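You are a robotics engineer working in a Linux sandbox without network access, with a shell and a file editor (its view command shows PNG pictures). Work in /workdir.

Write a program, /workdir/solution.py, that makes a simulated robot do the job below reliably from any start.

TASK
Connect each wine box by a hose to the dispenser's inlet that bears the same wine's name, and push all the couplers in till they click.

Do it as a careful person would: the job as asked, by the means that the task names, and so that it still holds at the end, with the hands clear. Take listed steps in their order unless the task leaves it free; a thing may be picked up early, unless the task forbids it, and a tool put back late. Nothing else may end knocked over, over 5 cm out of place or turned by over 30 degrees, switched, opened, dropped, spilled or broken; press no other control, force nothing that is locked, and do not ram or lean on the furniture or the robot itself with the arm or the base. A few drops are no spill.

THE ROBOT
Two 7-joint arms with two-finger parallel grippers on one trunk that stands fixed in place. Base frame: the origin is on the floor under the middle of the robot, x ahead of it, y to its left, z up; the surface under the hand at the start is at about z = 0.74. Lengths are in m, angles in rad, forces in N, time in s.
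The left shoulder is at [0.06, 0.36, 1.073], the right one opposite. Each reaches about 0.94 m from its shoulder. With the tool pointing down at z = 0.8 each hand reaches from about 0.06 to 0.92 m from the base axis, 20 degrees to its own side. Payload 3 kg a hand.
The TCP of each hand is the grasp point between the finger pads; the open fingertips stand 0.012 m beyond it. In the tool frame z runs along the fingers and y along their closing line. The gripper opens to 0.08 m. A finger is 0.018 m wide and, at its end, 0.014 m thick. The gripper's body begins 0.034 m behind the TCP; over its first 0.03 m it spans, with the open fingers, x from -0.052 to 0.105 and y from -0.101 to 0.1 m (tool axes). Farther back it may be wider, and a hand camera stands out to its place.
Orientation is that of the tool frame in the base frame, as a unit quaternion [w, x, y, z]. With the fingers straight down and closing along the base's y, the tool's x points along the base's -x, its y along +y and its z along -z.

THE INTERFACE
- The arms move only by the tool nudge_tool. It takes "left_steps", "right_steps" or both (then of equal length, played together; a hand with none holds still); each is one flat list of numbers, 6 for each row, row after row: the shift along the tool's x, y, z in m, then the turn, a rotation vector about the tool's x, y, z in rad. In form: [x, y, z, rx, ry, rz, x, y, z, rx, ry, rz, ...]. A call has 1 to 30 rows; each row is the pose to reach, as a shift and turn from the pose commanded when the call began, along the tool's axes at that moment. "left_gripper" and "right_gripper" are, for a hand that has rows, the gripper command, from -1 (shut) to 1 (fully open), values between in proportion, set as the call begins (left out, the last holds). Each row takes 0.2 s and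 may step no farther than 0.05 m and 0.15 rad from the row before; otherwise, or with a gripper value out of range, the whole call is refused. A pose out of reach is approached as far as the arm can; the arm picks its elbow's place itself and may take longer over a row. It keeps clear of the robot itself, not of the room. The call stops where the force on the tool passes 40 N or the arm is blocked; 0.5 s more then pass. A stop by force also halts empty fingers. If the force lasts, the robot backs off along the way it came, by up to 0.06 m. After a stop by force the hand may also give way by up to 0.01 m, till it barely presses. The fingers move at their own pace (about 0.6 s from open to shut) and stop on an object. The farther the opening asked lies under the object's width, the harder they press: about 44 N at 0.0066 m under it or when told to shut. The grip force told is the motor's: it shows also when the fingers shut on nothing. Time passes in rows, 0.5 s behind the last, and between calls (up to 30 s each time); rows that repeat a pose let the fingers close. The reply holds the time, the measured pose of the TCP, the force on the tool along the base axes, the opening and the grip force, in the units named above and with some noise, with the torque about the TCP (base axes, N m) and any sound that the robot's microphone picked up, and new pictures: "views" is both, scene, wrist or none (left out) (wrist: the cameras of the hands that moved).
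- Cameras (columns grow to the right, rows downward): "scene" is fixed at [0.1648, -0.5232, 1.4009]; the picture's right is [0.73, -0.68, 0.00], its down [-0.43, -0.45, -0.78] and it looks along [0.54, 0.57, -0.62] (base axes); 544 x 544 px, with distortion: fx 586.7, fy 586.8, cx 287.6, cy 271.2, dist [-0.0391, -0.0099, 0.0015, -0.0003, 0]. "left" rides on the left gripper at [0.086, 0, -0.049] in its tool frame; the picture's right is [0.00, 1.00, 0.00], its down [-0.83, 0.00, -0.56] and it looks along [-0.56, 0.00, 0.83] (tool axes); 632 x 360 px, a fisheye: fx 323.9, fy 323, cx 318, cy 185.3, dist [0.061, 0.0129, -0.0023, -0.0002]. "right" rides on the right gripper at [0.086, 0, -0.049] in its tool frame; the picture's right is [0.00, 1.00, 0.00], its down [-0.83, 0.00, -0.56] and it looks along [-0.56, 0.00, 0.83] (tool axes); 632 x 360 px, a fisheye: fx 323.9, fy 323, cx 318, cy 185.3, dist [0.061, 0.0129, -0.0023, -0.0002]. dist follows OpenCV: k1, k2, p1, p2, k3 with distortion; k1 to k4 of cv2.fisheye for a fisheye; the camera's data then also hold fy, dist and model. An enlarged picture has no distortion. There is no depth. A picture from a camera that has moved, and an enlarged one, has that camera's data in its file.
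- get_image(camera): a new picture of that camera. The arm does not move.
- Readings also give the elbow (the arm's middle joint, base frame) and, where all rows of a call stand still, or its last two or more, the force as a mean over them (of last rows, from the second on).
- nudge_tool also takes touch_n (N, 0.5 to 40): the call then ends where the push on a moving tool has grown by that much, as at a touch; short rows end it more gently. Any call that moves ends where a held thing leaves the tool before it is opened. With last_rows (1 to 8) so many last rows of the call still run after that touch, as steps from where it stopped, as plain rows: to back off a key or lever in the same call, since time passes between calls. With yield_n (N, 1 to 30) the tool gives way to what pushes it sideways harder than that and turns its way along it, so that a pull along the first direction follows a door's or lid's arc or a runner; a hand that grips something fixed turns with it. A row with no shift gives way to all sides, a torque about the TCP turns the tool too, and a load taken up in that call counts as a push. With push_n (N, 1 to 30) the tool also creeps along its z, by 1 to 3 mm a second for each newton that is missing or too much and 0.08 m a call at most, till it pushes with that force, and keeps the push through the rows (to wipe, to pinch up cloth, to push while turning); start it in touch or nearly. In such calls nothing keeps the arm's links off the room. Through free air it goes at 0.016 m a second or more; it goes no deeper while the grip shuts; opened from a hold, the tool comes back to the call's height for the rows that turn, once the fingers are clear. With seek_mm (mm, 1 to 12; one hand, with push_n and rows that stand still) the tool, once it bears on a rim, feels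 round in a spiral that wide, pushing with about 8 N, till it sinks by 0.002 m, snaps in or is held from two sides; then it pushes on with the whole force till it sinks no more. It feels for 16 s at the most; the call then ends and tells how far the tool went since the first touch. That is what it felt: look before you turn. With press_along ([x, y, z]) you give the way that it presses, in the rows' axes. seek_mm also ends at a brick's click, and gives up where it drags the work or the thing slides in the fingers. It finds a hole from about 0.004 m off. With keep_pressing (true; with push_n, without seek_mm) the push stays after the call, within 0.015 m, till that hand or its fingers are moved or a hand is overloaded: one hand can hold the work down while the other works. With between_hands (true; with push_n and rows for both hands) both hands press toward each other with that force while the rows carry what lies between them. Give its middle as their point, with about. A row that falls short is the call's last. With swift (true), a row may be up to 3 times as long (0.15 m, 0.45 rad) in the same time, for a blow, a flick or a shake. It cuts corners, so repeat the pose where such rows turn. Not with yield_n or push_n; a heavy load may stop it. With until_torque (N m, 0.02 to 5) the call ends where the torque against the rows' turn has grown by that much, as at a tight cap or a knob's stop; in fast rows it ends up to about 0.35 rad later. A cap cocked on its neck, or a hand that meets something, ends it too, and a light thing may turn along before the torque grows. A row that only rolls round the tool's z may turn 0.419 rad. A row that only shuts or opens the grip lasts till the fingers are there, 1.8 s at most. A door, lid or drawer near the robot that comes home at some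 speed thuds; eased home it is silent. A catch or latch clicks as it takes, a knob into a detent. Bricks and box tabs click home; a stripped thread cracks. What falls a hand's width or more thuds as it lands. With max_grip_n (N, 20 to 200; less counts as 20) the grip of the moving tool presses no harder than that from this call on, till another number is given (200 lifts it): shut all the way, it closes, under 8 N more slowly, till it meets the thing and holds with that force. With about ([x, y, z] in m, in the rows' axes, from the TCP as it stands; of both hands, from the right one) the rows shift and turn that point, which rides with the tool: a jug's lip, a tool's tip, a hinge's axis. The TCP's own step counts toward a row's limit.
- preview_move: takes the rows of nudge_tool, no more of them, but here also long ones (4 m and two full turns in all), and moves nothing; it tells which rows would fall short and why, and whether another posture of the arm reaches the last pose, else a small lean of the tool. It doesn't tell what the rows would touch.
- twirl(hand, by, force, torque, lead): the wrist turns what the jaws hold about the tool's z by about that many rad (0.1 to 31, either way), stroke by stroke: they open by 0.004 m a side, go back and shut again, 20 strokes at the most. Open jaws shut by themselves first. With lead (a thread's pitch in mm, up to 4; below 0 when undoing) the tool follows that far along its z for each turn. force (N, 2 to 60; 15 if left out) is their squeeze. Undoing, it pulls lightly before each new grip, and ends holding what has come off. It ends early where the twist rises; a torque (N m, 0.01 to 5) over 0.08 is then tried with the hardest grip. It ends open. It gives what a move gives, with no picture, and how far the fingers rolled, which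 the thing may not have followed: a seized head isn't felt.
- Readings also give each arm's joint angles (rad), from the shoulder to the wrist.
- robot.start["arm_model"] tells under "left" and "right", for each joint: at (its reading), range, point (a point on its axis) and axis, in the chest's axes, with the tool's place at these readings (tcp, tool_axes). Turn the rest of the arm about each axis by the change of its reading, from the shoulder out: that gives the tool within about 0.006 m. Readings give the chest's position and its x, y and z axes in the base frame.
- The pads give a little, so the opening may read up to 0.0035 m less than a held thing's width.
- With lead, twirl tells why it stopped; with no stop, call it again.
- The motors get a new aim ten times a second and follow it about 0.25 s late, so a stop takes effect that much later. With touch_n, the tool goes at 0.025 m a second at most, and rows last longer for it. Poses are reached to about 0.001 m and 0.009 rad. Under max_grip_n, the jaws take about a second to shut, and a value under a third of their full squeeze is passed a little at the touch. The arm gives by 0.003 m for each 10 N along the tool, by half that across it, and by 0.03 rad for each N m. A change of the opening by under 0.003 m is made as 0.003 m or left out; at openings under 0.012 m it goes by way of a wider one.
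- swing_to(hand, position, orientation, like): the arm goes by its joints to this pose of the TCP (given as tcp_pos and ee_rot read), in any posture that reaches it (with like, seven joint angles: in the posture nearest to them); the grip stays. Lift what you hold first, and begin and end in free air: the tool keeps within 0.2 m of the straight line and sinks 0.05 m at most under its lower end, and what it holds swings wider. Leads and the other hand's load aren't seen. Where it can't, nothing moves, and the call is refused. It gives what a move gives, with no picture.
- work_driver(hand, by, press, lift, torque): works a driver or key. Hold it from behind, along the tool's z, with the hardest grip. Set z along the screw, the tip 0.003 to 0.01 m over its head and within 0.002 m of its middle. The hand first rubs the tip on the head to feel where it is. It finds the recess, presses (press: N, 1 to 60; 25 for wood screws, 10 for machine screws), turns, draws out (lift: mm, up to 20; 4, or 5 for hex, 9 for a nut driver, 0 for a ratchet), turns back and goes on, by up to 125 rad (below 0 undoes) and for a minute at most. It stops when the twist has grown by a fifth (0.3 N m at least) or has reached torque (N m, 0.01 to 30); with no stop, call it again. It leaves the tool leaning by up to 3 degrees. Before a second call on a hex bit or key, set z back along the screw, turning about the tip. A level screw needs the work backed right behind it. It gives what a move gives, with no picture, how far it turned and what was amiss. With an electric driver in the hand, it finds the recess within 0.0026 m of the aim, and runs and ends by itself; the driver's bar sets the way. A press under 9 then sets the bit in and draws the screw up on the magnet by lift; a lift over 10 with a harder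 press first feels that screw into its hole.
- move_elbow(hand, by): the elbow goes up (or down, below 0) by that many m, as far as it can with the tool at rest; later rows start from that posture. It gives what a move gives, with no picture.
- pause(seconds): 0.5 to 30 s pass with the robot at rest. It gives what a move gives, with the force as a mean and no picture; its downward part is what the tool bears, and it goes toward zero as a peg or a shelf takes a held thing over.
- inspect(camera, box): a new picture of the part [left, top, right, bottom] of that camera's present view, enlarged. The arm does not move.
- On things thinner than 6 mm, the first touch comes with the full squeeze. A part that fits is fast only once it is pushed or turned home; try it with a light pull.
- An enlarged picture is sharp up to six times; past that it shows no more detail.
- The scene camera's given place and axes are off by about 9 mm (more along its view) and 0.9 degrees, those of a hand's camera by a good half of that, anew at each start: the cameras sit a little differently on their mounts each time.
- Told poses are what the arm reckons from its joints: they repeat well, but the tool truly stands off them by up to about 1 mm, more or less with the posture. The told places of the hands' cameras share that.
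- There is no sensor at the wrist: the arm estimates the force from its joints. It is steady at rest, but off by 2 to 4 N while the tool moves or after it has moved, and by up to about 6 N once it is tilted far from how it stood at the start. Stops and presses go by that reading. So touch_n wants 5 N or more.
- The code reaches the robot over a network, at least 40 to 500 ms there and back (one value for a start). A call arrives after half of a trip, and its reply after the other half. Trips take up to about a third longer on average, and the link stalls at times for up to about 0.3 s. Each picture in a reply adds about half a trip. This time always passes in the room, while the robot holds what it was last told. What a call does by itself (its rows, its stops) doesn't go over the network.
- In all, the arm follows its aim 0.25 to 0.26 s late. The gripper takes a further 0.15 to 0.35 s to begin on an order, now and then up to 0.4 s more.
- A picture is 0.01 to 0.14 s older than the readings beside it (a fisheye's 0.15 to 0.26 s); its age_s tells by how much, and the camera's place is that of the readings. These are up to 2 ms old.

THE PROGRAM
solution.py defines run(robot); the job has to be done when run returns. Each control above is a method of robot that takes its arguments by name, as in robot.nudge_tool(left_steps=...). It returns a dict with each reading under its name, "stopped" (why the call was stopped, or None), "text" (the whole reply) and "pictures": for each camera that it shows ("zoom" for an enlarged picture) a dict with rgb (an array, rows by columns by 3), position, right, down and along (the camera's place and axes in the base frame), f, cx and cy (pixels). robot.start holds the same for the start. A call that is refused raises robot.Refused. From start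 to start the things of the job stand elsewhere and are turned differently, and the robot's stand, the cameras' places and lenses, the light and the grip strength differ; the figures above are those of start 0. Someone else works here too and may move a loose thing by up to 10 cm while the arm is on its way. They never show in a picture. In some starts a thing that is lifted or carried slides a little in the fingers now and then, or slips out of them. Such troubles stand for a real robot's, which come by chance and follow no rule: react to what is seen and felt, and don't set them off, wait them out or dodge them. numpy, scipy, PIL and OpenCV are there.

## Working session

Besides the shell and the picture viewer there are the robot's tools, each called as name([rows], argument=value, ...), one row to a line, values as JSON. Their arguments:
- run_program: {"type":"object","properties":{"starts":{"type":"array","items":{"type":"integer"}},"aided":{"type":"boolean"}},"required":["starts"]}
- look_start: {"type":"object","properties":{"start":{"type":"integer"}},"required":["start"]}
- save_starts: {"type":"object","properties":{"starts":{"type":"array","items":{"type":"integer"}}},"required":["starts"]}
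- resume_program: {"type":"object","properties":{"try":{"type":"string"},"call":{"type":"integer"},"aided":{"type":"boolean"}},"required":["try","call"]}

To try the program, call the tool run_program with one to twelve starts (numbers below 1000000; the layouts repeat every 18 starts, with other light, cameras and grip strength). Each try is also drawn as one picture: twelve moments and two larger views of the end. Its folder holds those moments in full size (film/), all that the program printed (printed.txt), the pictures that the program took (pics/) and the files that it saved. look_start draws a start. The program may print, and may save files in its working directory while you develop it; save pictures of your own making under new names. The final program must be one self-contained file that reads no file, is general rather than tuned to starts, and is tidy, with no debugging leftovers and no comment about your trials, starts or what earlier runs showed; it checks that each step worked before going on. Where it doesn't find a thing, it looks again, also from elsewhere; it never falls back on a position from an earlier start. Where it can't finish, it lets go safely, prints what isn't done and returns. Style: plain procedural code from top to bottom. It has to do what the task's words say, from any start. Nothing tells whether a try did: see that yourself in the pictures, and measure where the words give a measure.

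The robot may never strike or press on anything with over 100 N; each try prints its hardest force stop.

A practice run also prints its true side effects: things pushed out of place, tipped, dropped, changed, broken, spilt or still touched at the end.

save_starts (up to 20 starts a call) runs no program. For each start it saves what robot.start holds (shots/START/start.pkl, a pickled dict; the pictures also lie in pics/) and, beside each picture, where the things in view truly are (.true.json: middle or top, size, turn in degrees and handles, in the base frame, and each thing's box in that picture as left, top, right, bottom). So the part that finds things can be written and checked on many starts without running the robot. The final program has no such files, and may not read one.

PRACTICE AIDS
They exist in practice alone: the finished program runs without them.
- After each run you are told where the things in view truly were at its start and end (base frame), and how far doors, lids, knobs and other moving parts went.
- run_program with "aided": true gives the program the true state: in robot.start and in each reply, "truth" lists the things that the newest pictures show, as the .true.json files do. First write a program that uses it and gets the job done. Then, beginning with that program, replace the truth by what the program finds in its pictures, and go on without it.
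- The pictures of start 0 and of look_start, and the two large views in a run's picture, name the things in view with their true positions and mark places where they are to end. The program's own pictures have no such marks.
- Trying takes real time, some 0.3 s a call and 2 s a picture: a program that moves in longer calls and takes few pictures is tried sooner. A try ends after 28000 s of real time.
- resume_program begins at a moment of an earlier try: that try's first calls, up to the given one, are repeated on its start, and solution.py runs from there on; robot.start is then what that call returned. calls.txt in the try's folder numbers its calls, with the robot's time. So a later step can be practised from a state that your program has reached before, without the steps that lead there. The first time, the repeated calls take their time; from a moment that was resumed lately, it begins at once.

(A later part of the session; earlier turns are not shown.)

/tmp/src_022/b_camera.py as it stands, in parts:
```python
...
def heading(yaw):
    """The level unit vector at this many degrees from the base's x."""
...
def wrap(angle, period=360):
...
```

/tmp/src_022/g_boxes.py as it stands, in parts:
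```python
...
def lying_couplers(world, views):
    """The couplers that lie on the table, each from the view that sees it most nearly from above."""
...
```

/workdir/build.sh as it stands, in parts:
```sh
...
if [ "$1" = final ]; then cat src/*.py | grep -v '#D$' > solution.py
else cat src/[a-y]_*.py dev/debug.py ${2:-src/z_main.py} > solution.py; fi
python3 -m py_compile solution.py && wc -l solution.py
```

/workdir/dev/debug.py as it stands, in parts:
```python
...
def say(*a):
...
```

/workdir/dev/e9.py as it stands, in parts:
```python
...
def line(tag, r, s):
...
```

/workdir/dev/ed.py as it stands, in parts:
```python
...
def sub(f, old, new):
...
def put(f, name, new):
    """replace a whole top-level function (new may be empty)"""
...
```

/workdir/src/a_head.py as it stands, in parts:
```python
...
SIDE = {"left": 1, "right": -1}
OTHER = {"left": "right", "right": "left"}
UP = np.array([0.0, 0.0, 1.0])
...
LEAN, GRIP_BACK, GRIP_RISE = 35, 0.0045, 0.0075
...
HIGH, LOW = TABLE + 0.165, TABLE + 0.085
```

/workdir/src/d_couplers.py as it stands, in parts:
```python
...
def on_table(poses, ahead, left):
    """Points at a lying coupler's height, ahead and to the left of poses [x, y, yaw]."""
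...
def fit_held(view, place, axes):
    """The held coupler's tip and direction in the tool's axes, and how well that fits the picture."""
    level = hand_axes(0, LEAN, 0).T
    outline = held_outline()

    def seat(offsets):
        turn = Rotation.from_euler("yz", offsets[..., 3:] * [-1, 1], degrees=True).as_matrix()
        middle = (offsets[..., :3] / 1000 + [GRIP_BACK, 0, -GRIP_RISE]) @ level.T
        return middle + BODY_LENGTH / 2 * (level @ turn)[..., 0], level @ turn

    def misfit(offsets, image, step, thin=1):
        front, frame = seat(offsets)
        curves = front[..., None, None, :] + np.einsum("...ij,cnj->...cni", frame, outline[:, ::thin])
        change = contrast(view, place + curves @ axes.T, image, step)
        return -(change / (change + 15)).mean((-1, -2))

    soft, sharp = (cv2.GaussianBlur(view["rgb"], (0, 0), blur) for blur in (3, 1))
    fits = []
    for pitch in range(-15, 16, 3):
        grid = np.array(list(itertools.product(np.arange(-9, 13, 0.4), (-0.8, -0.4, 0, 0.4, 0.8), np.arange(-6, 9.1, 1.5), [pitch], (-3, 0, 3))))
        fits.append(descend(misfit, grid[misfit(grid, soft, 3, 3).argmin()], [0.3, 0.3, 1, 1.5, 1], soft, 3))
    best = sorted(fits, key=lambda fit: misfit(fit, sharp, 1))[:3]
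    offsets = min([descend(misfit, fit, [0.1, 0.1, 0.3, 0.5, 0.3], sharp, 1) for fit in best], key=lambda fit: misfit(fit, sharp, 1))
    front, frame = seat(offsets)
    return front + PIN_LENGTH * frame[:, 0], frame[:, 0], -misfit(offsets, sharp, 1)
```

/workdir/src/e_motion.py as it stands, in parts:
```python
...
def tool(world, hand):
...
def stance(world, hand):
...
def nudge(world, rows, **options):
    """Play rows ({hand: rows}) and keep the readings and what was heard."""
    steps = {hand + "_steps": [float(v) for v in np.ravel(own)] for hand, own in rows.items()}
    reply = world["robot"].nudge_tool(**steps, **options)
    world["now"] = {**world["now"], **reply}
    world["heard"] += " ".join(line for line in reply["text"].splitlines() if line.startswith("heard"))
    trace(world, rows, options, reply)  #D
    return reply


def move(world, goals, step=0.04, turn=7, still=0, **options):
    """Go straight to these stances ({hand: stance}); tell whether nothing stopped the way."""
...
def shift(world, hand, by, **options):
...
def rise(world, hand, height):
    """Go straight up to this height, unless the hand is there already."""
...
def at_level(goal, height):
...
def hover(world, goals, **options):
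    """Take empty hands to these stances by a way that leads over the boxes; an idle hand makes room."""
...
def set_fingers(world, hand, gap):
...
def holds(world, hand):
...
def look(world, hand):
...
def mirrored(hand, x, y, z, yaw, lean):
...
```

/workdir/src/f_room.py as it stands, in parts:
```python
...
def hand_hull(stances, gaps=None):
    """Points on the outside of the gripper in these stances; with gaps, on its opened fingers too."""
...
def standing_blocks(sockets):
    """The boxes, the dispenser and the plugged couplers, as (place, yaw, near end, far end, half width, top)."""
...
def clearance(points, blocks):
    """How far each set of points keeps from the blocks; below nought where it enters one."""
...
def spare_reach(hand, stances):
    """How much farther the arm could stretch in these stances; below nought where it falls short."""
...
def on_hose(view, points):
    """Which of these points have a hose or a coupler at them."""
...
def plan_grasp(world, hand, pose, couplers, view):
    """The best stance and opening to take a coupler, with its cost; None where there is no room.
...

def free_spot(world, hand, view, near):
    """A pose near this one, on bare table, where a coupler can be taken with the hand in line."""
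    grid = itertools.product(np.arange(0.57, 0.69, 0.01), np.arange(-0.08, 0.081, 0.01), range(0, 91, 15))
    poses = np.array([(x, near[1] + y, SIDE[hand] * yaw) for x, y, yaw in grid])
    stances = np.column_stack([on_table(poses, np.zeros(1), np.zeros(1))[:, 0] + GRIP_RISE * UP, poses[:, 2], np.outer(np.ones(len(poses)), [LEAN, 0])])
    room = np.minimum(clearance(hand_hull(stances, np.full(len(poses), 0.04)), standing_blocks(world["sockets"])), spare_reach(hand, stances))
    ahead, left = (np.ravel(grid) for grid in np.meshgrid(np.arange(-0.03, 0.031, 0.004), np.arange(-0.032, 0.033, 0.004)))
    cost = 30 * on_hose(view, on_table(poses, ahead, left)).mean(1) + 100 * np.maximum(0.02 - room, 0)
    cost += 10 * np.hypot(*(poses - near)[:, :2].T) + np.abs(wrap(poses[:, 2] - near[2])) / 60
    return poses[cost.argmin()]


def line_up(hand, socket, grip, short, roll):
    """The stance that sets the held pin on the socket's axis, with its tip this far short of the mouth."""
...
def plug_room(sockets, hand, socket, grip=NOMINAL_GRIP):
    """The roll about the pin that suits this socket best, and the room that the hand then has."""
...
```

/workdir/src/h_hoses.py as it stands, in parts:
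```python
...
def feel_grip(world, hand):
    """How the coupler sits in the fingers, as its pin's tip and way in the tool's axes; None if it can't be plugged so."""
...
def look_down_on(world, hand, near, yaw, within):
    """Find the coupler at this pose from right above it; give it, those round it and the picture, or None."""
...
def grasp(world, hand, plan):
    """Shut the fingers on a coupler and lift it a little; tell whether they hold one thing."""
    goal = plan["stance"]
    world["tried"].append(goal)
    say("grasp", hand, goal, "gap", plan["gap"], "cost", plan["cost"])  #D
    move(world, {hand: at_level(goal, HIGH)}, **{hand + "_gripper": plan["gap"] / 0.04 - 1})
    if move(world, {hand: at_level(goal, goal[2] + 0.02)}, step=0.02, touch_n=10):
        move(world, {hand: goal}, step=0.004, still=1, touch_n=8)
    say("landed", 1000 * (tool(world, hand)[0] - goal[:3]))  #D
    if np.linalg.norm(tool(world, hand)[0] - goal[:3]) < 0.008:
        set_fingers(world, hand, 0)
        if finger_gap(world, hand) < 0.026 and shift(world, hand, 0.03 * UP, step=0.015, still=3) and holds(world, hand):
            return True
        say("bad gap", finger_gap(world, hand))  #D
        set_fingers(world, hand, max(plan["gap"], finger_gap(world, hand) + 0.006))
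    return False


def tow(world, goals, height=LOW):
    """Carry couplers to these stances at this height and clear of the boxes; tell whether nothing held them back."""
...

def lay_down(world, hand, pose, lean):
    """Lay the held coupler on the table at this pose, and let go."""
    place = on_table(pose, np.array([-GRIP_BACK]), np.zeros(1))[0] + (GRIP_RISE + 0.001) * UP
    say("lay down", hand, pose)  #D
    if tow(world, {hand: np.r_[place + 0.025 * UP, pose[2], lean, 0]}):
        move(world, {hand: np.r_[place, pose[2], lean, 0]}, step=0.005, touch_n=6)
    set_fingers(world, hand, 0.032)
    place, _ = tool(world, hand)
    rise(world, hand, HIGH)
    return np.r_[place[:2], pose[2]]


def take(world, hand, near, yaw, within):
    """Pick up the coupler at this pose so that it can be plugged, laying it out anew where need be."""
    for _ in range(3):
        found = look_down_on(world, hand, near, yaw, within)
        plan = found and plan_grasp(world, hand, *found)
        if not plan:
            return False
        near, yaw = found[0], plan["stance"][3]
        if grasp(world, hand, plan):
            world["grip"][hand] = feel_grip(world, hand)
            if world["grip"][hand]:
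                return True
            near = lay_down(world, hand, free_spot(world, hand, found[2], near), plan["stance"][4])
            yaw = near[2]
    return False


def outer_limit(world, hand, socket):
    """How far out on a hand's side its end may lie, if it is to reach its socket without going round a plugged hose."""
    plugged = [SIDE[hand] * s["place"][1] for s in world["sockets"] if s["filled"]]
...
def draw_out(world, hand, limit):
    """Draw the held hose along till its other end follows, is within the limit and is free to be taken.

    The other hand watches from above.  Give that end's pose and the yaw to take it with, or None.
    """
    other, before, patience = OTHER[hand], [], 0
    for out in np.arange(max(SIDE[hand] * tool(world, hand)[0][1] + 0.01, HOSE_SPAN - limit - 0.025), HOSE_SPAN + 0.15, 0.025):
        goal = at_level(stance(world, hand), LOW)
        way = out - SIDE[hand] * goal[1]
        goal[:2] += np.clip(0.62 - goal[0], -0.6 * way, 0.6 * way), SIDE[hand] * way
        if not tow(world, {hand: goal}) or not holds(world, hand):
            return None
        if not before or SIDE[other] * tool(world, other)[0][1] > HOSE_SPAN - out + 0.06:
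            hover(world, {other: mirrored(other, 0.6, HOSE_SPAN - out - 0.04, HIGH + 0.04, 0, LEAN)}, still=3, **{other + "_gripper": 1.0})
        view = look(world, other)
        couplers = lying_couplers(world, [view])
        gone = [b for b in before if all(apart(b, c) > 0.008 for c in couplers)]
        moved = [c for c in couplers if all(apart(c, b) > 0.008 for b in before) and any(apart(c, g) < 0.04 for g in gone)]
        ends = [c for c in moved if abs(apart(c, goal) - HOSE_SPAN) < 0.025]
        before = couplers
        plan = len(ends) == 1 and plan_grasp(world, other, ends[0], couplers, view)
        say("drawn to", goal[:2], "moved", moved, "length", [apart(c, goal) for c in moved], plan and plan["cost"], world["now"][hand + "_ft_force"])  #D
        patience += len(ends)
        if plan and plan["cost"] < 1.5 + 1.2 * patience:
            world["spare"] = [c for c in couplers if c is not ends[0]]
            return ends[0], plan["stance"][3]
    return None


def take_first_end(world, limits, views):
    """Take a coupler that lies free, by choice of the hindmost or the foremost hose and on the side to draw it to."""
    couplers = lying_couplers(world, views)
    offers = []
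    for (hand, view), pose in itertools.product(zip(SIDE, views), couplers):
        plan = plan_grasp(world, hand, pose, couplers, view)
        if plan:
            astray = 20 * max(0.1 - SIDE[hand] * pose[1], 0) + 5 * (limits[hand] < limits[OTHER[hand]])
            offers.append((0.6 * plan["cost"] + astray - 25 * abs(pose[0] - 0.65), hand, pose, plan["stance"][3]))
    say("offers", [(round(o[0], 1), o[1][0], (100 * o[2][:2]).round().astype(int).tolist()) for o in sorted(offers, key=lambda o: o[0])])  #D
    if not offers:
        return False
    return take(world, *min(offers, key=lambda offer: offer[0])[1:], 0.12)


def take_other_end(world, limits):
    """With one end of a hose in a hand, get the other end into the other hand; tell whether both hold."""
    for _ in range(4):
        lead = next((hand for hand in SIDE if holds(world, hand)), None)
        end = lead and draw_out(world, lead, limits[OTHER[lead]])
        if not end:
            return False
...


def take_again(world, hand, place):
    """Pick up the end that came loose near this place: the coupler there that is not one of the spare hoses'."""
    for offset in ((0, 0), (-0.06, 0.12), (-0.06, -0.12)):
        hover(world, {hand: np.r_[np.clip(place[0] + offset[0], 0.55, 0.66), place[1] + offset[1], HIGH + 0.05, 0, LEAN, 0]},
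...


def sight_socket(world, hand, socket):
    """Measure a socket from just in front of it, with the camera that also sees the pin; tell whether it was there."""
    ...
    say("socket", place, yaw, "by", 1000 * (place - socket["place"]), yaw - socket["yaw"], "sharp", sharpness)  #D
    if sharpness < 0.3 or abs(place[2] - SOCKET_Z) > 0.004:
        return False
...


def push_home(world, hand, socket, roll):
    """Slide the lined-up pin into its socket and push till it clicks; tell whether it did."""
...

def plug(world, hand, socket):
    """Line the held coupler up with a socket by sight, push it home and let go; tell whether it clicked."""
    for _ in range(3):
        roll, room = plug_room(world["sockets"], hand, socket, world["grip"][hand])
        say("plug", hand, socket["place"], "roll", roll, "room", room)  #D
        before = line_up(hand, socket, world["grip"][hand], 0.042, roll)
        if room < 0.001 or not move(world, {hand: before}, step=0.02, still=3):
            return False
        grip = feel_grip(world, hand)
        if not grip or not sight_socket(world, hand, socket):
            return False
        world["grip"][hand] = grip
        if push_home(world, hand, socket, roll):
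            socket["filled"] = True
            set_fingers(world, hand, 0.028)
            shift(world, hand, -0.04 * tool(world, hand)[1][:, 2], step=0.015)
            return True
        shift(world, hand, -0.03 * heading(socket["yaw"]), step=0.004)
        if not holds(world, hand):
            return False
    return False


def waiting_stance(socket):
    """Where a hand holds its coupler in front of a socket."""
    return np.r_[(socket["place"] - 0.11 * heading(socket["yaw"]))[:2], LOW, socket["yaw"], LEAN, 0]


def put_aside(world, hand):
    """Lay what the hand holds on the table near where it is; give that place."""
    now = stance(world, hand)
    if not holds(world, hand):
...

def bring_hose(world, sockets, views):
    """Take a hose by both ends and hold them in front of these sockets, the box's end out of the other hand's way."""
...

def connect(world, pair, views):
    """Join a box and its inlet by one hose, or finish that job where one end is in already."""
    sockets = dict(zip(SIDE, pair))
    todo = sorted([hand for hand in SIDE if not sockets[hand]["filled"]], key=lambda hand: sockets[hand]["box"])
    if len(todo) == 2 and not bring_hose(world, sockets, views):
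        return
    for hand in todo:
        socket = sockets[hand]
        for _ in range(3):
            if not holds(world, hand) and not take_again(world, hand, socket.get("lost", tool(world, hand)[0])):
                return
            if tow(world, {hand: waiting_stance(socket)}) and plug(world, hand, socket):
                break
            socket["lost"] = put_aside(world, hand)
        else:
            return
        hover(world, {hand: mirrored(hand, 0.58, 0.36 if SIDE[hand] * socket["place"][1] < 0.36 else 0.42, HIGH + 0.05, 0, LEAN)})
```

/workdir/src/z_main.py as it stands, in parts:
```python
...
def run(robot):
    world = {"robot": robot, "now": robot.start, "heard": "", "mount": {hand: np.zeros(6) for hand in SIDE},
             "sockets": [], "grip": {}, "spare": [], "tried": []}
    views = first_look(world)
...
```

View /workdir/v/m.png

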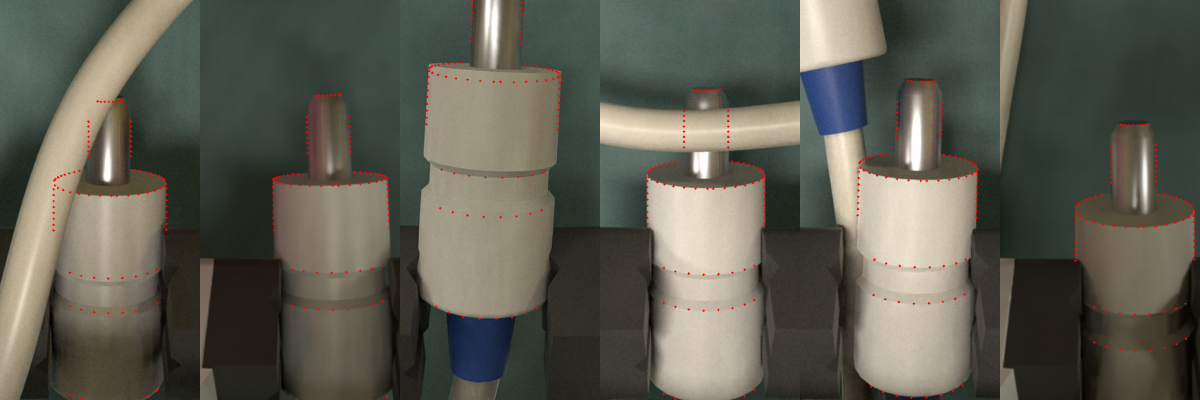

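```bash
cd /workdir && cat > /tmp/e.py <<'E'
exec(open('/workdir/dev/ed.py').read())
sub('d_couplers.py','for pitch in range(-15, 16, 3):','for pitch in range(-12, 13, 4):')
sub('d_couplers.py','np.arange(-9, 13, 0.4), (-0.8, -0.4, 0, 0.4, 0.8)','np.arange(-9, 15, 0.5), (-0.6, 0, 0.6)')
sub('e_motion.py','''    reply = world["robot"].nudge_tool(**steps, **options)
    world["now"] = {**world["now"], **reply}
''','''    holding = [hand for hand in SIDE if holds(world, hand)]
    reply = world["robot"].nudge_tool(**steps, **options)
    world["now"] = {**world["now"], **reply}
    world["held_at"].update({hand: tool(world, hand)[0] for hand in holding})
''')
sub('z_main.py','"grip": {},','"grip": {}, "held_at": {},')
sub('h_hoses.py','sharpness < 0.3 or','sharpness < 0.45 or')
sub('h_hoses.py','''    world["tried"].append(goal)
''','')
put('f_room.py','free_spot','''
def free_spot(world, hand, view, near):
    """A pose near this one, on bare table, where a coupler can be taken with the hand in line."""
    middle = np.mean([s["place"][1] for s in world["sockets"] if not s["box"]])
    ys = np.clip(near[1], middle - 0.45, middle + 0.45) + np.arange(-0.08, 0.081, 0.01)
    poses = np.array(list(itertools.product(np.arange(0.58, 0.71, 0.01), ys, SIDE[hand] * np.arange(0, 91, 15))))
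    stances = np.column_stack([on_table(poses, np.zeros(1), np.zeros(1))[:, 0] + GRIP_RISE * UP, poses[:, 2], np.outer(np.ones(len(poses)), [LEAN, 0])])
    room = np.minimum(clearance(hand_hull(stances, np.full(len(poses), 0.04)), standing_blocks(world["sockets"])), spare_reach(hand, stances))
    ahead, left = (np.ravel(grid) for grid in np.meshgrid(np.arange(-0.03, 0.031, 0.004), np.arange(-0.032, 0.033, 0.004)))
    cost = 30 * on_hose(view, on_table(poses, ahead, left)).mean(1) + 100 * np.maximum(0.02 - room, 0)
    cost += 10 * np.hypot(*(poses - near)[:, :2].T) + np.abs(wrap(poses[:, 2] - near[2])) / 60
    return poses[cost.argmin()]
''')
put('h_hoses.py','lay_down','''
def lay_down(world, hand, pose, lean):
    """Lay the held coupler on the table at this pose, and let go."""
    place = on_table(pose, np.array([-GRIP_BACK]), np.zeros(1))[0] + (GRIP_RISE + 0.001) * UP
    say("lay down", hand, pose)  #D
    tow(world, {hand: np.r_[place[:2], LOW, pose[2], lean, 0]})
    move(world, {hand: at_level(stance(world, hand), place[2])}, step=0.005, touch_n=7)
    set_fingers(world, hand, 0.032)
    rise(world, hand, HIGH)


def put_aside(world, hand):
    """Lay what the hand holds on bare table near where it is."""
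    if holds(world, hand):
        lay_down(world, hand, free_spot(world, hand, look(world, hand), stance(world, hand)[[0, 1, 3]]), LEAN)
''')
s=open('/workdir/src/h_hoses.py').read()
i=s.rindex('def put_aside'); j=s.index('def bring_hose'); open('/workdir/src/h_hoses.py','w').write(s[:i]+s[j:])
put('h_hoses.py','take','''
def take(world, hand, near, yaw, within):
    """Pick up the coupler at this pose so that it can be plugged, laying it out anew where need be."""
    for _ in range(3):
        found = look_down_on(world, hand, near, yaw, within)
        plan = found and plan_grasp(world, hand, *found)
        if not plan:
            return False
        near, yaw = found[0], plan["stance"][3]
        if grasp(world, hand, plan):
            world["grip"][hand] = feel_grip(world, hand)
            if world["grip"][hand]:
                return True
            lay_down(world, hand, free_spot(world, hand, found[2], near), plan["stance"][4])
            near = stance(world, hand)[[0, 1, 3]]
            yaw = near[2]
        world["tried"].append(plan["stance"])
    return False
''')
put('h_hoses.py','take_first_end','''
def take_first_end(world, sockets, views):
    """Take a coupler that lies free, by choice of the hindmost or the foremost hose and on the box's side."""
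    couplers = lying_couplers(world, views)
    offers = []
    for (hand, view), pose in itertools.product(zip(SIDE, views), couplers):
        plan = plan_grasp(world, hand, pose, couplers, view)
        if plan:
            astray = 20 * max(0.1 - SIDE[hand] * pose[1], 0) + (not sockets[hand]["box"]) * (2 + 3 * bool(outer_limit(world, hand, sockets[hand]) < 1))
            offers.append((0.6 * plan["cost"] + astray - 25 * abs(pose[0] - 0.65), hand, pose, plan["stance"]))
    say("offers", [(round(o[0], 1), o[1][0], (100 * o[2][:2]).round().astype(int).tolist()) for o in sorted(offers, key=lambda o: o[0])])  #D
    if not offers:
        return False
    _, hand, pose, goal = min(offers, key=lambda offer: offer[0])
    taken = take(world, hand, pose, goal[3], 0.12)
    world["tried"].append(goal)
    world["spare"] = couplers
    return taken
''')
put('h_hoses.py','take_other_end','''
def take_other_end(world, sockets):
    """With one end of a hose in a hand, get the other end into the other hand; tell whether both hold."""
    limits = {hand: outer_limit(world, hand, sockets[hand]) for hand in SIDE}
    for _ in range(4):
        lead = next((hand for hand in SIDE if holds(world, hand)), None)
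        end = lead and draw_out(world, lead, min(limits[OTHER[lead]], 0.06 if sockets[lead]["box"] else 1))
        if not end:
            return False
        if take(world, OTHER[lead], *end, 0.025) and holds(world, lead):
            if sockets[lead]["box"] or SIDE[lead] * tool(world, lead)[0][1] < limits[lead]:
                return True
            put_aside(world, lead)
    return False
''')
sub('h_hoses.py','''world["spare"] = [c for c in couplers if c is not ends[0]]''','''world["spare"] += [c for c in couplers if c is not ends[0]]''')
sub('h_hoses.py','''def take_again(world, hand, place):
    """Pick up the end that came loose near this place: the coupler there that is not one of the spare hoses'."""
''','''def take_again(world, hand):
    """Pick up the end that this hand held last: the coupler near that place that is not one of the spare hoses'."""
    place = world["held_at"][hand]
''')
put('h_hoses.py','waiting_stance','''
def waiting_stance(socket):
    """Where a hand holds its coupler in front of a socket."""
    return np.r_[(socket["place"] - 0.11 * heading(socket["yaw"]))[:2], LOW, socket["yaw"], LEAN, 0]
''')
put('h_hoses.py','bring_hose','''
def bring_hose(world, sockets):
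    """Lift both ends over to their sockets, the box's end out of the other hand's way; tell whether they got there."""
    goals = {hand: waiting_stance(sockets[hand]) for hand in SIDE}
    crowding = max(0.32 - goals["left"][1] + goals["right"][1], 0)
    for hand in SIDE:
        goals[hand][1] += SIDE[hand] * crowding * sockets[hand]["box"]
    return tow(world, goals, HIGH)
''')
put('h_hoses.py','plug','''
def plug(world, hand, socket):
    """Line the held coupler up with a socket by sight, push it home and let go.

    A coupler that sits badly in the fingers is laid down, to be taken anew.  Tell whether the
    socket was where it was expected and the way to it was free.
    """
    if not tow(world, {hand: waiting_stance(socket)}):
        return not holds(world, hand)
    for _ in range(3):
        roll, room = plug_room(world["sockets"], hand, socket, world["grip"][hand])
        say("plug", hand, socket["place"], "roll", roll, "room", room)  #D
        if room < 0.001:
            break
        if not move(world, {hand: line_up(hand, socket, world["grip"][hand], 0.042, roll)}, step=0.02, still=3, touch_n=12):
            return not holds(world, hand)
        world["grip"][hand] = feel_grip(world, hand)
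        if not world["grip"][hand]:
            break
        if not sight_socket(world, hand, socket):
            return False
        if push_home(world, hand, socket, roll):
            socket["filled"] = True
            set_fingers(world, hand, 0.028)
            shift(world, hand, -0.04 * tool(world, hand)[1][:, 2], step=0.015)
            hover(world, {hand: mirrored(hand, 0.58, max(0.36, SIDE[hand] * socket["place"][1]), HIGH + 0.05, 0, LEAN)})
            return True
        shift(world, hand, -0.03 * heading(socket["yaw"]), step=0.004)
    put_aside(world, hand)
    return True
''')
put('h_hoses.py','connect','''
def connect(world, pair, views):
    """Join a box and its inlet by one hose, or finish that job where one end is in already."""
    sockets = dict(zip(SIDE, pair))
    if not any(socket["filled"] for socket in pair) and not take_first_end(world, sockets, views):
        return
    for _ in range(6):
        todo = sorted([hand for hand in SIDE if not sockets[hand]["filled"]], key=lambda hand: sockets[hand]["box"])
        if not todo:
            return
        if all(holds(world, hand) for hand in todo):
            going = plug(world, todo[0], sockets[todo[0]])
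        elif len(todo) == 1:
            going = take_again(world, todo[0])
        else:
            going = take_other_end(world, sockets) and (bring_hose(world, sockets) or not all(holds(world, hand) for hand in SIDE))
        if not going:
            return
''')
E
python3 /tmp/e.py && ./build.sh dev && python3 dev/g2.py runs/022_start*/grip*.pkl runs/023_start14/grip*.pkl runs/023_start3/grip00*.pkl runs/023_start3/grip01*.pkl | tail -17 | cut -c1-110
```

```text
1118 solution.py
022_start14/grip007.pkl old [ 30.   -2.8 -14.5] -12.3 new [33.2 -2.7 -7.3] [-2.   1.1] m 0.57 1.3s
022_start14/grip018.pkl old [ 30.8  -1.3 -11.2] -10.1 new [33.2 -1.1 -5.7] [-0.2  0.7] m 0.62 1.3s
022_start14/grip019.pkl old [ 26.2   0.5 -17.6] -15.0 new [ 29.9  -0.7 -10.9] [-0.4 -0.2] m 0.39 1.3s
022_start14/grip026.pkl old [ 27.6  -1.7 -15. ] -10.3 new [30.5 -1.1 -8. ] [-0.1  1.1] m 0.57 1.3s
022_start3/grip001.pkl old [ 33.4   0.3 -16.1] -13.5 new [ 35.    0.6 -12.9] [ 1.  -7.2] m 0.53 1.3s
023_start14/grip003.pkl old [ 28.8  -1.8 -14.2]  -9.7 new [31.1 -1.4 -8.7] [-0.7  0.3] m 0.61 1.3s
023_start14/grip005.pkl old [ 28.3  -1.9 -14.9] -11.4 new [31.  -1.4 -8.6] [-0.6  0.2] m 0.61 1.3s
023_start14/grip007.pkl old [ 30.7  -1.7 -12.9]  -9.4 new [32.7 -1.3 -8.1] [-0.7  0.3] m 0.62 1.3s
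023_start14/grip009.pkl old [ 30.6  -1.6 -13.1]  -9.4 new [32.8 -1.2 -7.8] [-0.4  0.3] m 0.63 1.2s
023_start14/grip016.pkl old [ 27.2  -1.9 -20.5] -12.4 new [31.7 -0.5 -9.1] [0.1 0.4] m 0.54 1.3s
023_start14/grip023.pkl old [ 41.7   2.  -13.2]  -7.1 new [ 42.9   1.9 -10.1] [3.1 1. ] m 0.64 1.4s
023_start14/grip024.pkl old [ 41.4   0.8 -12.8]  -7.1 new [42.7  0.9 -9.7] [1.6 1.5] m 0.64 1.3s
023_start14/grip026.pkl old [ 41.3   1.1 -12.7]  -6.7 new [42.5  1.1 -9.6] [1.5 1.6] m 0.66 1.2s
023_start14/grip028.pkl old [ 41.6   1.  -12.7]  -6.8 new [42.9  0.8 -9.2] [1.2 2. ] m 0.63 1.3s
023_start3/grip008.pkl old [32.7 -0.6 -6.5] -10.7 new [46.6 -1.7 -3.9] [-2.6 -1. ] m 0.51 1.4s
67 match [0.39 0.5  0.59 0.63] diff [0.33 3.33]  1.3s
```

run_program(starts=[3,1,2])

```text
start 3: the program ran to its end; ended at 719 s after 315 calls; force stops 0; side effects: wine hose0 a on the floor; wine hose0 b on the floor; wine hose1 a on the floor; wine hose1 b on the floor; picture: runs/024_start3/film.png
truly, at the start (base frame, m): wine hose middle [0.586, -0.004, 0.745]; hose coupler middle [0.602, 0.291, 0.749], turned -8.0 degrees; hose coupler middle [0.596, -0.299, 0.749], turned 2.0 degrees; wine hose middle [0.582, 0.071, 0.746]; hose coupler middle [0.575, 0.365, 0.749], turned -3.0 degrees; hose coupler middle [0.648, -0.216, 0.749], turned 20.0 degrees; wine hose middle [0.668, 0.04, 0.744]; hose coupler middle [0.675, 0.337, 0.749], turned -1.0 degrees; hose coupler middle [0.666, -0.257, 0.749], turned 2.0 degrees; wine hose middle [0.701, 0.111, 0.744]; hose coupler middle [0.694, 0.408, 0.749], turned 1.0 degrees; hose coupler middle [0.708, -0.185, 0.749], turned 1.0 degrees; tawny wine box middle [0.817, -0.323, 0.807], turned -98.0 degrees; rose wine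 box middle [0.87, -0.175, 0.807], turned -90.0 degrees
truly, at the end (base frame, m): wine hose middle [0.481, -0.097, 0.004]; hose coupler middle [0.38, 0.145, 0.009], turned 176.0 degrees; hose coupler middle [0.309, 0.59, 0.01], turned -149.0 degrees; wine hose middle [0.635, -0.046, 0.763]; hose coupler middle [0.776, 0.085, 0.79], turned -89.0 degrees; hose coupler middle [0.777, -0.175, 0.79], turned 89.0 degrees; wine hose middle [0.626, 0.19, 0.764]; hose coupler middle [0.775, 0.266, 0.79], turned -82.0 degrees; hose coupler middle [0.777, 0.155, 0.79], turned -92.0 degrees; red wine box middle [0.873, 0.272, 0.807], turned -87.0 degrees; rose wine box middle [0.876, -0.175, 0.807], turned -90.0 degrees; tawny wine box middle [0.87, -0.331, 0.807], turned -98.0 degrees; white wine box middle [0.864, 0.448, 0.807], turned -68.0 degrees
Not done: 4 sockets are still open.

start 1: the program ran to its end; ended at 776 s after 325 calls; force stops 0; side effects: none; picture: runs/024_start1/film.png
truly, at the start (base frame, m): wine hose middle [0.563, -0.006, 0.744]; hose coupler middle [0.565, 0.291, 0.749], turned 0.0 degrees; hose coupler middle [0.561, -0.302, 0.749], turned 0.0 degrees; wine hose middle [0.634, 0.071, 0.746]; hose coupler middle [0.584, 0.36, 0.749], turned 4.0 degrees; hose coupler middle [0.749, -0.199, 0.749], turned 24.0 degrees; wine hose middle [0.653, -0.055, 0.745]; hose coupler middle [0.699, 0.237, 0.749], turned -25.0 degrees; hose coupler middle [0.624, -0.35, 0.749], turned -6.0 degrees; wine hose middle [0.692, 0.047, 0.744]; hose coupler middle [0.645, 0.34, 0.749], turned 8.0 degrees; hose coupler middle [0.731, -0.246, 0.749], turned 8.0 degrees; white wine box middle [0.835, 0.377, 0.807], turned -83.0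 degrees; red wine box middle [0.872, 0.233, 0.807], turned -91.0 degrees; rose wine box middle [0.858, -0.216, 0.807], turned -91.0 degrees
truly, at the end (base frame, m): wine hose middle [0.633, -0.082, 0.764]; hose coupler middle [0.776, 0.035, 0.79], turned -91.0 degrees; hose coupler middle [0.777, -0.218, 0.79], turned 92.0 degrees; wine hose middle [0.627, 0.168, 0.764]; hose coupler middle [0.777, 0.232, 0.79], turned -89.0 degrees; hose coupler middle [0.776, 0.105, 0.79], turned 92.0 degrees; wine hose middle [0.634, -0.232, 0.763]; hose coupler middle [0.776, -0.105, 0.79], turned -89.0 degrees; hose coupler middle [0.777, -0.363, 0.79], turned 90.0 degrees; wine hose middle [0.66, 0.162, 0.763]; hose coupler middle [0.773, 0.371, 0.79], turned -84.0 degrees; hose coupler middle [0.776, -0.035, 0.79], turned 90.0 degrees; rose wine box middle [0.876, -0.218, 0.807], turned -90.0 degrees; red wine box middle [0.876, 0.231, 0.807], turned -90.0 degrees; tawny wine box middle [0.876, -0.364, 0.807], turned -90.0 degrees; white wine box middle [0.871, 0.382, 0.807], turned -84.0 degrees
Done: every box is connected to its inlet.

start 2: the program ran to its end; ended at 868 s after 383 calls; force stops 0; side effects: none; picture: runs/024_start2/film.png
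truly, at the start (base frame, m): wine hose middle [0.631, -0.181, 0.746]; hose coupler middle [0.768, 0.066, 0.749], turned -48.0 degrees; hose coupler middle [0.625, -0.463, 0.749], turned 16.0 degrees; wine hose middle [0.717, 0.085, 0.744]; hose coupler middle [0.695, 0.38, 0.749], turned 4.0 degrees; hose coupler middle [0.74, -0.21, 0.749], turned 4.0 degrees; wine hose middle [0.671, -0.136, 0.746]; hose coupler middle [0.639, 0.159, 0.749], turned 5.0 degrees; hose coupler middle [0.688, -0.432, 0.749], turned -2.0 degrees; wine hose middle [0.627, -0.015, 0.745]; hose coupler middle [0.646, 0.277, 0.749], turned 5.0 degrees; hose coupler middle [0.524, -0.284, 0.749], turned -39.0 degrees; white wine box middle [0.84, 0.317, 0.807], turned -75.0 degrees; red wine box middle [0.875, 0.18, 0.807], turned -90.0 degrees
truly, at the end (base frame, m): wine hose middle [0.621, -0.451, 0.75]; hose coupler middle [0.572, -0.446, 0.754], turned 132.0 degrees; hose coupler middle [0.626, -0.702, 0.741], turned 175.0 degrees; wine hose middle [0.663, 0.01, 0.744]; hose coupler middle [0.637, 0.3, 0.749], turned -4.0 degrees; hose coupler middle [0.766, -0.264, 0.749], turned 27.0 degrees; wine hose middle [0.654, -0.182, 0.761]; hose coupler middle [0.776, -0.016, 0.79], turned 89.0 degrees; hose coupler middle [0.777, -0.272, 0.79], turned 92.0 degrees; wine hose middle [0.658, 0.054, 0.764]; hose coupler middle [0.777, 0.179, 0.79], turned 87.0 degrees; hose coupler middle [0.776, 0.054, 0.79], turned 93.0 degrees; red wine box middle [0.876, 0.18, 0.807], turned -90.0 degrees; rose wine box middle [0.876, -0.272, 0.807], turned -90.0 degrees; white wine box middle [0.866, 0.32, 0.807], turned -79.0 degrees; tawny wine box middle [0.868, -0.402, 0.807], turned -86.0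 degrees
Not done: 4 sockets are still open.
```

```bash
cd /workdir && cat > log.sh <<'E'
#!/bin/bash
# log.sh run start [all]: the log without the routine lines
f=/workdir/runs/$1_start$2/log.txt
sed -E 's/stopped in row.*hand\): the force on the tool changed.*/touch/; s/np.float64//g; s/\{.push_n.: 28, .yield_n.: 3\} //; s/ 35.0 0.000\]/]/' $f | { if [ -n "$3" ]; then cat; else grep -vE "\[\[0.7[4-7][0-9] [-0-9.]+ 0.(79|80)[0-9] .*touch$|heard: snap\] \[\]|look down|swing|elbow|^ *[0-9]+ (plug|socket|landed|slid|ease)|moved \[\] length|way \[-?0\.[0-9]+ -?0\.[0-9]+\] match 0.[56].*gap 16|push short -1[34].*snap$"; fi; } | cut -c1-${W:-135}
E
./log.sh 024 3; echo; ./log.sh 024 2
```

```text
  112 === pair [0.265 0.154]
  112 offers [(-1.7 l [57 37]) (-0.700 l [69 41]) (-0.700 l [60 29]) (0.800 r [60 -30]) (1.7 r [71 -18]) (2.0 r [67 -26]) (3.1 l [67 34
  120 grasp left [0.574 0.359 0.756 88.0] gap 0.027 cost 0.270
  150 drawn to [0.620 0.515] moved [[0.614 -0.062 -83.0]] length [0.577] 6.3 [1.9 -1.1 0.800]
  152 drawn to [0.620 0.540] moved [[0.610 -0.038 -85.0]] length [0.578] 6.3 [1.8 0.100 1.2]
  155 drawn to [0.620 0.565] moved [[0.610 -0.012 -84.0]] length [0.577] 4.8 [1.3 1.2 0.900]
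  160 grasp right [0.614 -0.007 0.761 -109.0] gap 0.045 cost 5.1
  174 grip right tip [32.6 1.7 -13.8] way [3.2 0.198] match 0.592 free 18.4 gap 16.2
  197 grip right tip [33.2 -0.007 -11.4] way [-0.041 5.0] match 0.444 free 18.3 gap 15.8
  197 lay down right [0.640 0.151 0.000]
  209    ! right [[0.636 0.151 0.763 -0.438 34.7 0.137]] touch
  212    ! right [[0.635 0.150 0.905 -0.438 34.6 0.136]]  [heard: thud] []
  214    ! left [[0.669 0.490 0.825 3.2 35.1 0.086]]  [heard: thud] []
  248 lay down left [0.620 0.579 0.000]
  260    ! left [[0.615 0.579 0.758 0.184 35.0 -0.178]] touch
  263    ! left [[0.615 0.579 0.905 0.184 34.9 -0.178]]  [heard: thud] []
  266    ! left right [[0.589 0.219 0.999 -0.108 40.1 0.039] [0.590 -0.220 1.0 0.176 40.1 -0.186]]  [heard: thud] []
  267 === pair [0.265 0.154]
  267 offers [(-0.700 l [69 41]) (1.7 r [71 -18]) (1.8 r [67 -26]) (3.1 l [68 34]) (6.1 l [71 -18]) (8.4 l [67 -26])]
  274 grasp left [0.693 0.402 0.756 77.0] gap 0.034 cost 0.644
  302 drawn to [0.625 0.515] moved [[0.711 -0.055 -82.0]] length [0.576] 1.6 [2.4 -0.100 0.300]
  306 grasp right [0.705 -0.050 0.756 -53.0] gap 0.045 cost 1.7
  321 grip right tip [32.9 -0.114 -8.9] way [0.176 -0.395] match 0.473 free 18.6 gap 16.5
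  345 grip right tip [33.0 -0.164 -8.8] way [0.510 -0.194] match 0.455 free 18.8 gap 16.2
  402 === pair [0.084 -0.176]
  402 offers [(-0.300 r [67 -26]) (5.0 l [66 34]) (13.4 l [67 -26])]
  409 grasp right [0.666 -0.251 0.756 -87.0] gap 0.027 cost 0.270
  423 grip right tip [33.2 -0.216 -7.8] way [0.080 -0.885] match 0.447 free 19.0 gap 16.5
  423 lay down right [0.620 -0.256 -90.0]
  438 grasp right [0.620 -0.251 0.756 -90.0] gap 0.027 cost 0.270
  453 grip right tip [31.8 -0.291 -7.6] way [-0.295 -0.367] match 0.418 free 17.6 gap 16.5
  453 lay down right [0.660 -0.226 -90.0]
  470 grasp right [0.661 -0.223 0.756 -90.0] gap 0.027 cost 0.270
  483 grip right tip [32.5 0.115 -8.1] way [0.228 0.058] match 0.431 free 18.3 gap 16.2
  483 lay down right [0.620 -0.227 -90.0]
  502 === pair [0.084 -0.175]
  502 offers [(-0.600 r [62 -23]) (4.9 l [66 36]) (12.5 l [62 -23])]
  509 grasp right [0.620 -0.223 0.756 -90.0] gap 0.027 cost 0.270
  523 grip right tip [32.0 -0.235 -7.8] way [-0.432 -0.455] match 0.418 free 17.7 gap 16.5
  523 lay down right [0.670 -0.228 -90.0]
  539 grasp right [0.671 -0.223 0.756 -78.0] gap 0.034 cost 2.5
  553 grip right tip [32.4 0.591 -8.4] way [1.6 -0.560] match 0.430 free 18.2 gap 16.5
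  553 lay down right [0.630 -0.228 -90.0]
  569 grasp right [0.630 -0.224 0.756 -104.0] gap 0.034 cost 2.6
  582 grip right tip [34.0 -0.937 -8.1] way [-1.6 -0.351] match 0.476 free 19.7 gap 16.5
  604 drawn to [0.620 -0.515] moved [[0.659 0.058 87.0]] length [0.574] 0.270 [-1.4 1.6 -2.5]
  608 grasp left [0.659 0.052 0.756 88.0] gap 0.027 cost 0.270
  675 grip right tip [33.7 -0.620 -6.3] way [-0.199 3.5] match 0.470 free 19.3 gap 16.2
  699 === pair [-0.056 -0.319]
  699 offers []
  704 === pair [-0.056 -0.319]
  704 offers []
  709 === pair [-0.056 -0.319]
  709 offers []
  713 === pair [-0.056 -0.319]
  713 offers []

   67 === pair [0.180 0.054]
   67 offers [(-1.0 r [52 -29]) (-0.700 l [77 6]) (0.100 l [65 28]) (0.200 l [69 38]) (1.6 r [63 -47]) (1.8 r [69 -43]) (2.0 r [74 -21]
   75 grasp right [0.526 -0.280 0.761 -130.0] gap 0.027 cost 6.3
   99 drawn to [0.548 -0.315] moved [[0.656 0.241 89.0]] length [0.566] 0.270 [1.3 1.8 -0.500]
  104 grasp left [0.656 0.236 0.756 89.0] gap 0.027 cost 0.270
  149 grip right tip [31.9 -0.675 -11.5] way [-0.069 1.0] match 0.606 free 17.5 gap 16.0
  181 grip left tip [31.3 -0.894 -5.3] way [-0.055 2.1] match 0.504 free 17.0 gap 16.4
  206 === pair [-0.016 -0.277]
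  206 offers [(-1.3 r [59 -23]) (0.100 r [65 -26]) (0.200 r [74 -21]) (2.6 l [54 31]) (4.6 l [72 28]) (5.2 l [69 38]) (7.4 r [54 31]) (
  212 grasp right [0.591 -0.227 0.756 -101.0] gap 0.027 cost 0.270
  254 drawn to [0.620 -0.607] moved [[0.562 0.284 116.0]] length [0.893] False [0.800 1.6 0.200]
  260 drawn to [0.620 -0.632] moved [[0.643 -0.055 93.0]] length [0.577] 6.5 [1.9 0.100 0.500]
  262 drawn to [0.620 -0.657] moved [[0.644 -0.080 91.0]] length [0.577] 6.9 [1.3 0.800 -0.300]
  265 drawn to [0.620 -0.682] moved [[0.646 -0.106 89.0]] length [0.576] 7.3 [1.0 1.2 -0.400]
  267 drawn to [0.620 -0.707] moved [[0.646 -0.132 91.0]] length [0.575] 8.2 [0.900 0.900 -0.200]
  267 lay down right [0.620 -0.581 -90.0]
  289 === pair [-0.016 -0.277]
  289 offers [(-0.600 r [62 -60]) (2.1 r [66 -30]) (3.0 l [56 28]) (4.8 l [64 30]) (8.4 r [56 28]) (9.3 r [64 30])]
  296 grasp right [0.617 -0.584 0.756 -102.0] gap 0.027 cost 0.270
  322 drawn to [0.620 -0.618] moved [[0.640 -0.044 89.0]] length [0.575] 6.3 [0.100 0.600 -0.500]
  325 drawn to [0.620 -0.643] moved [[0.641 -0.070 91.0]] length [0.574] 6.6 [0.900 0.400 0.100]
  327 drawn to [0.620 -0.668] moved [[0.643 -0.094 89.0]] length [0.574] 7.0 [0.800 -0.400 -0.600]
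  330 drawn to [0.620 -0.693] moved [[0.644 -0.120 89.0]] length [0.574] 7.6 [0.900 0.300 0.300]
  335 drawn to [0.620 -0.718] moved [[0.644 -0.143 91.0]] length [0.576] 8.3 [0.900 1.1 0.000]
  335 lay down right [0.620 -0.581 -90.0]
  354 === pair [-0.015 -0.277]
  354 offers [(0.900 r [62 -60]) (2.1 r [66 -30]) (3.0 l [56 28]) (4.8 l [64 30]) (8.4 r [56 28]) (9.3 r [64 30])]
  361 grasp right [0.620 -0.583 0.756 -116.0] gap 0.034 cost 2.6
  386 drawn to [0.620 -0.618] moved [[0.638 -0.050 91.0]] length [0.568] 6.4 [0.900 0.300 -0.500]
  389 drawn to [0.620 -0.643] moved [[0.640 -0.075 94.0]] length [0.568] 6.9 [1.2 0.400 0.400]
  391 drawn to [0.620 -0.668] moved [[0.644 -0.101 95.0]] length [0.567] 7.4 [0.600 0.300 0.100]
  396 drawn to [0.620 -0.693] moved [[0.646 -0.123 92.0]] length [0.570] 7.8 [-0.200 1.1 -0.600]
  398 drawn to [0.620 -0.718] moved [[0.647 -0.149 90.0]] length [0.569] 8.7 [-0.600 1.2 0.200]
  398 lay down right [0.620 -0.581 -90.0]
  418 === pair [-0.015 -0.277]
  418 offers [(1.9 r [62 -59]) (3.0 l [56 28]) (3.5 r [66 -30]) (4.8 l [64 30]) (8.4 r [56 28]) (9.3 r [64 30])]
  425 grasp right [0.617 -0.582 0.756 -113.0] gap 0.034 cost 4.5
  450 drawn to [0.620 -0.617] moved [[0.641 -0.047 93.0]] length [0.570] 6.5 [1.4 0.600 -0.100]
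  452 drawn to [0.620 -0.642] moved [[0.643 -0.073 92.0]] length [0.569] 6.8 [0.400 0.200 0.800]
  455 drawn to [0.620 -0.667] moved [[0.645 -0.097 91.0]] length [0.570] 7.1 [1.8 1.2 0.300]
  457 drawn to [0.620 -0.692] moved [[0.648 -0.123 94.0]] length [0.569] 8.2 [1.4 0.800 0.300]
  462 drawn to [0.620 -0.717] moved [[0.649 -0.147 93.0]] length [0.570] 8.9 [1.0 1.2 0.000]
  462 lay down right [0.620 -0.581 -90.0]
  482 === pair [-0.015 -0.277]
  482 offers [(3.0 l [56 28]) (3.3 r [67 -30]) (4.8 l [64 30]) (6.0 r [65 -14]) (8.4 r [56 28]) (9.3 r [64 30]) (15.5 l [65 -14])]
  489 grasp left [0.565 0.278 0.756 103.0] gap 0.027 cost 0.270
  512 drawn to [0.586 0.314] moved [[0.678 -0.259 -84.0]] length [0.580] 4.9 [0.000 -0.200 -0.300]
  515 drawn to [0.601 0.339] moved [[0.676 -0.235 -83.0]] length [0.579] 5.4 [-0.300 -0.200 0.200]
  518 drawn to [0.615 0.364] moved [[0.673 -0.212 -85.0]] length [0.578] 6.3 [-0.700 -0.400 -0.200]
  522 drawn to [0.620 0.389] moved [[0.670 -0.190 -88.0]] length [0.580] 6.3 [-1.1 0.100 0.300]
  527 grasp right [0.669 -0.183 0.761 -86.0] gap 0.027 cost 6.1
  541 grip right tip [32.3 -2.5 -12.4] way [-3.4 -0.084] match 0.570 free 18.1 gap 16.4
  541 lay down left [0.620 0.438 90.0]
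  546    ! left [[0.620 0.414 0.826 94.2 34.8 -0.208]] touch
  577 drawn to [0.620 -0.557] moved [[0.570 0.023 109.0]] length [0.582] 4.5 [0.400 0.600 0.700]
  579 drawn to [0.620 -0.582] moved [[0.585 -0.001 111.0]] length [0.581] 3.2 [0.500 0.500 -0.800]
  583 grasp left [0.586 -0.006 0.761 110.0] gap 0.027 cost 6.3
  597 grip left tip [30.7 0.834 -10.8] way [2.3 1.3] match 0.552 free 16.3 gap 16.4
  623 grip left tip [30.9 0.179 -10.5] way [2.0 1.7] match 0.527 free 16.5 gap 16.4
  649 grip right tip [33.0 -1.1 -11.2] way [-0.583 2.0] match 0.617 free 18.5 gap 16.0
  660 push short -15.1 [2.1 30.3 0.015] [-24.2 0.900 3.0] heard: snap
  674 === pair [-0.155 -0.409]
  674 offers [(1.9 r [65 -14]) (4.8 l [64 30]) (9.5 r [64 30]) (11.7 l [65 -14])]
  679 grasp right [0.655 -0.149 0.756 43.0] gap 0.060 cost 3.4
  691 bad gap 0.032
  696 grasp right [0.657 -0.151 0.756 29.0] gap 0.080 cost 6.8
  708 bad gap 0.033
  713 grasp right [0.659 -0.155 0.756 43.0] gap 0.045 cost 8.3
  727 grip right tip [40.3 -2.1 -7.9] way [-1.5 -0.471] match 0.604 free 26.1 gap 16.6
  749    ! right [[0.626 -0.529 0.826 42.6 35.0 -0.184]]  [] [right hand out of reach, approached as far as the arm can: row 16 (row 16
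  749 lay down right [0.630 -0.471 0.000]
  763 === pair [-0.156 -0.408]
  763 offers [(-2.3 r [55 -44]) (4.8 l [64 30]) (9.3 r [64 30])]
  771 grasp right [0.547 -0.430 0.756 -145.0] gap 0.045 cost 3.3
  785 grip right tip [34.7 -0.858 8.2] way [-0.174 16.8] match 0.361 free 23.3 gap 16.6
  785 lay down right [0.580 -0.475 -90.0]
  803 grasp right [0.552 -0.445 0.756 -144.0] gap 0.023 cost 2.1
  818 grip right tip [30.4 -0.364 5.5] way [0.743 16.7] match 0.510 free 18.4 gap 16.6
  818 lay down right [0.600 -0.468 -90.0]
  834 grasp right [0.576 -0.448 0.756 -132.0] gap 0.027 cost 0.270
  848 grip right tip [30.2 -1.1 4.9] way [-0.097 16.4] match 0.491 free 18.0 gap 16.6
  848 lay down right [0.600 -0.501 -90.0]
```

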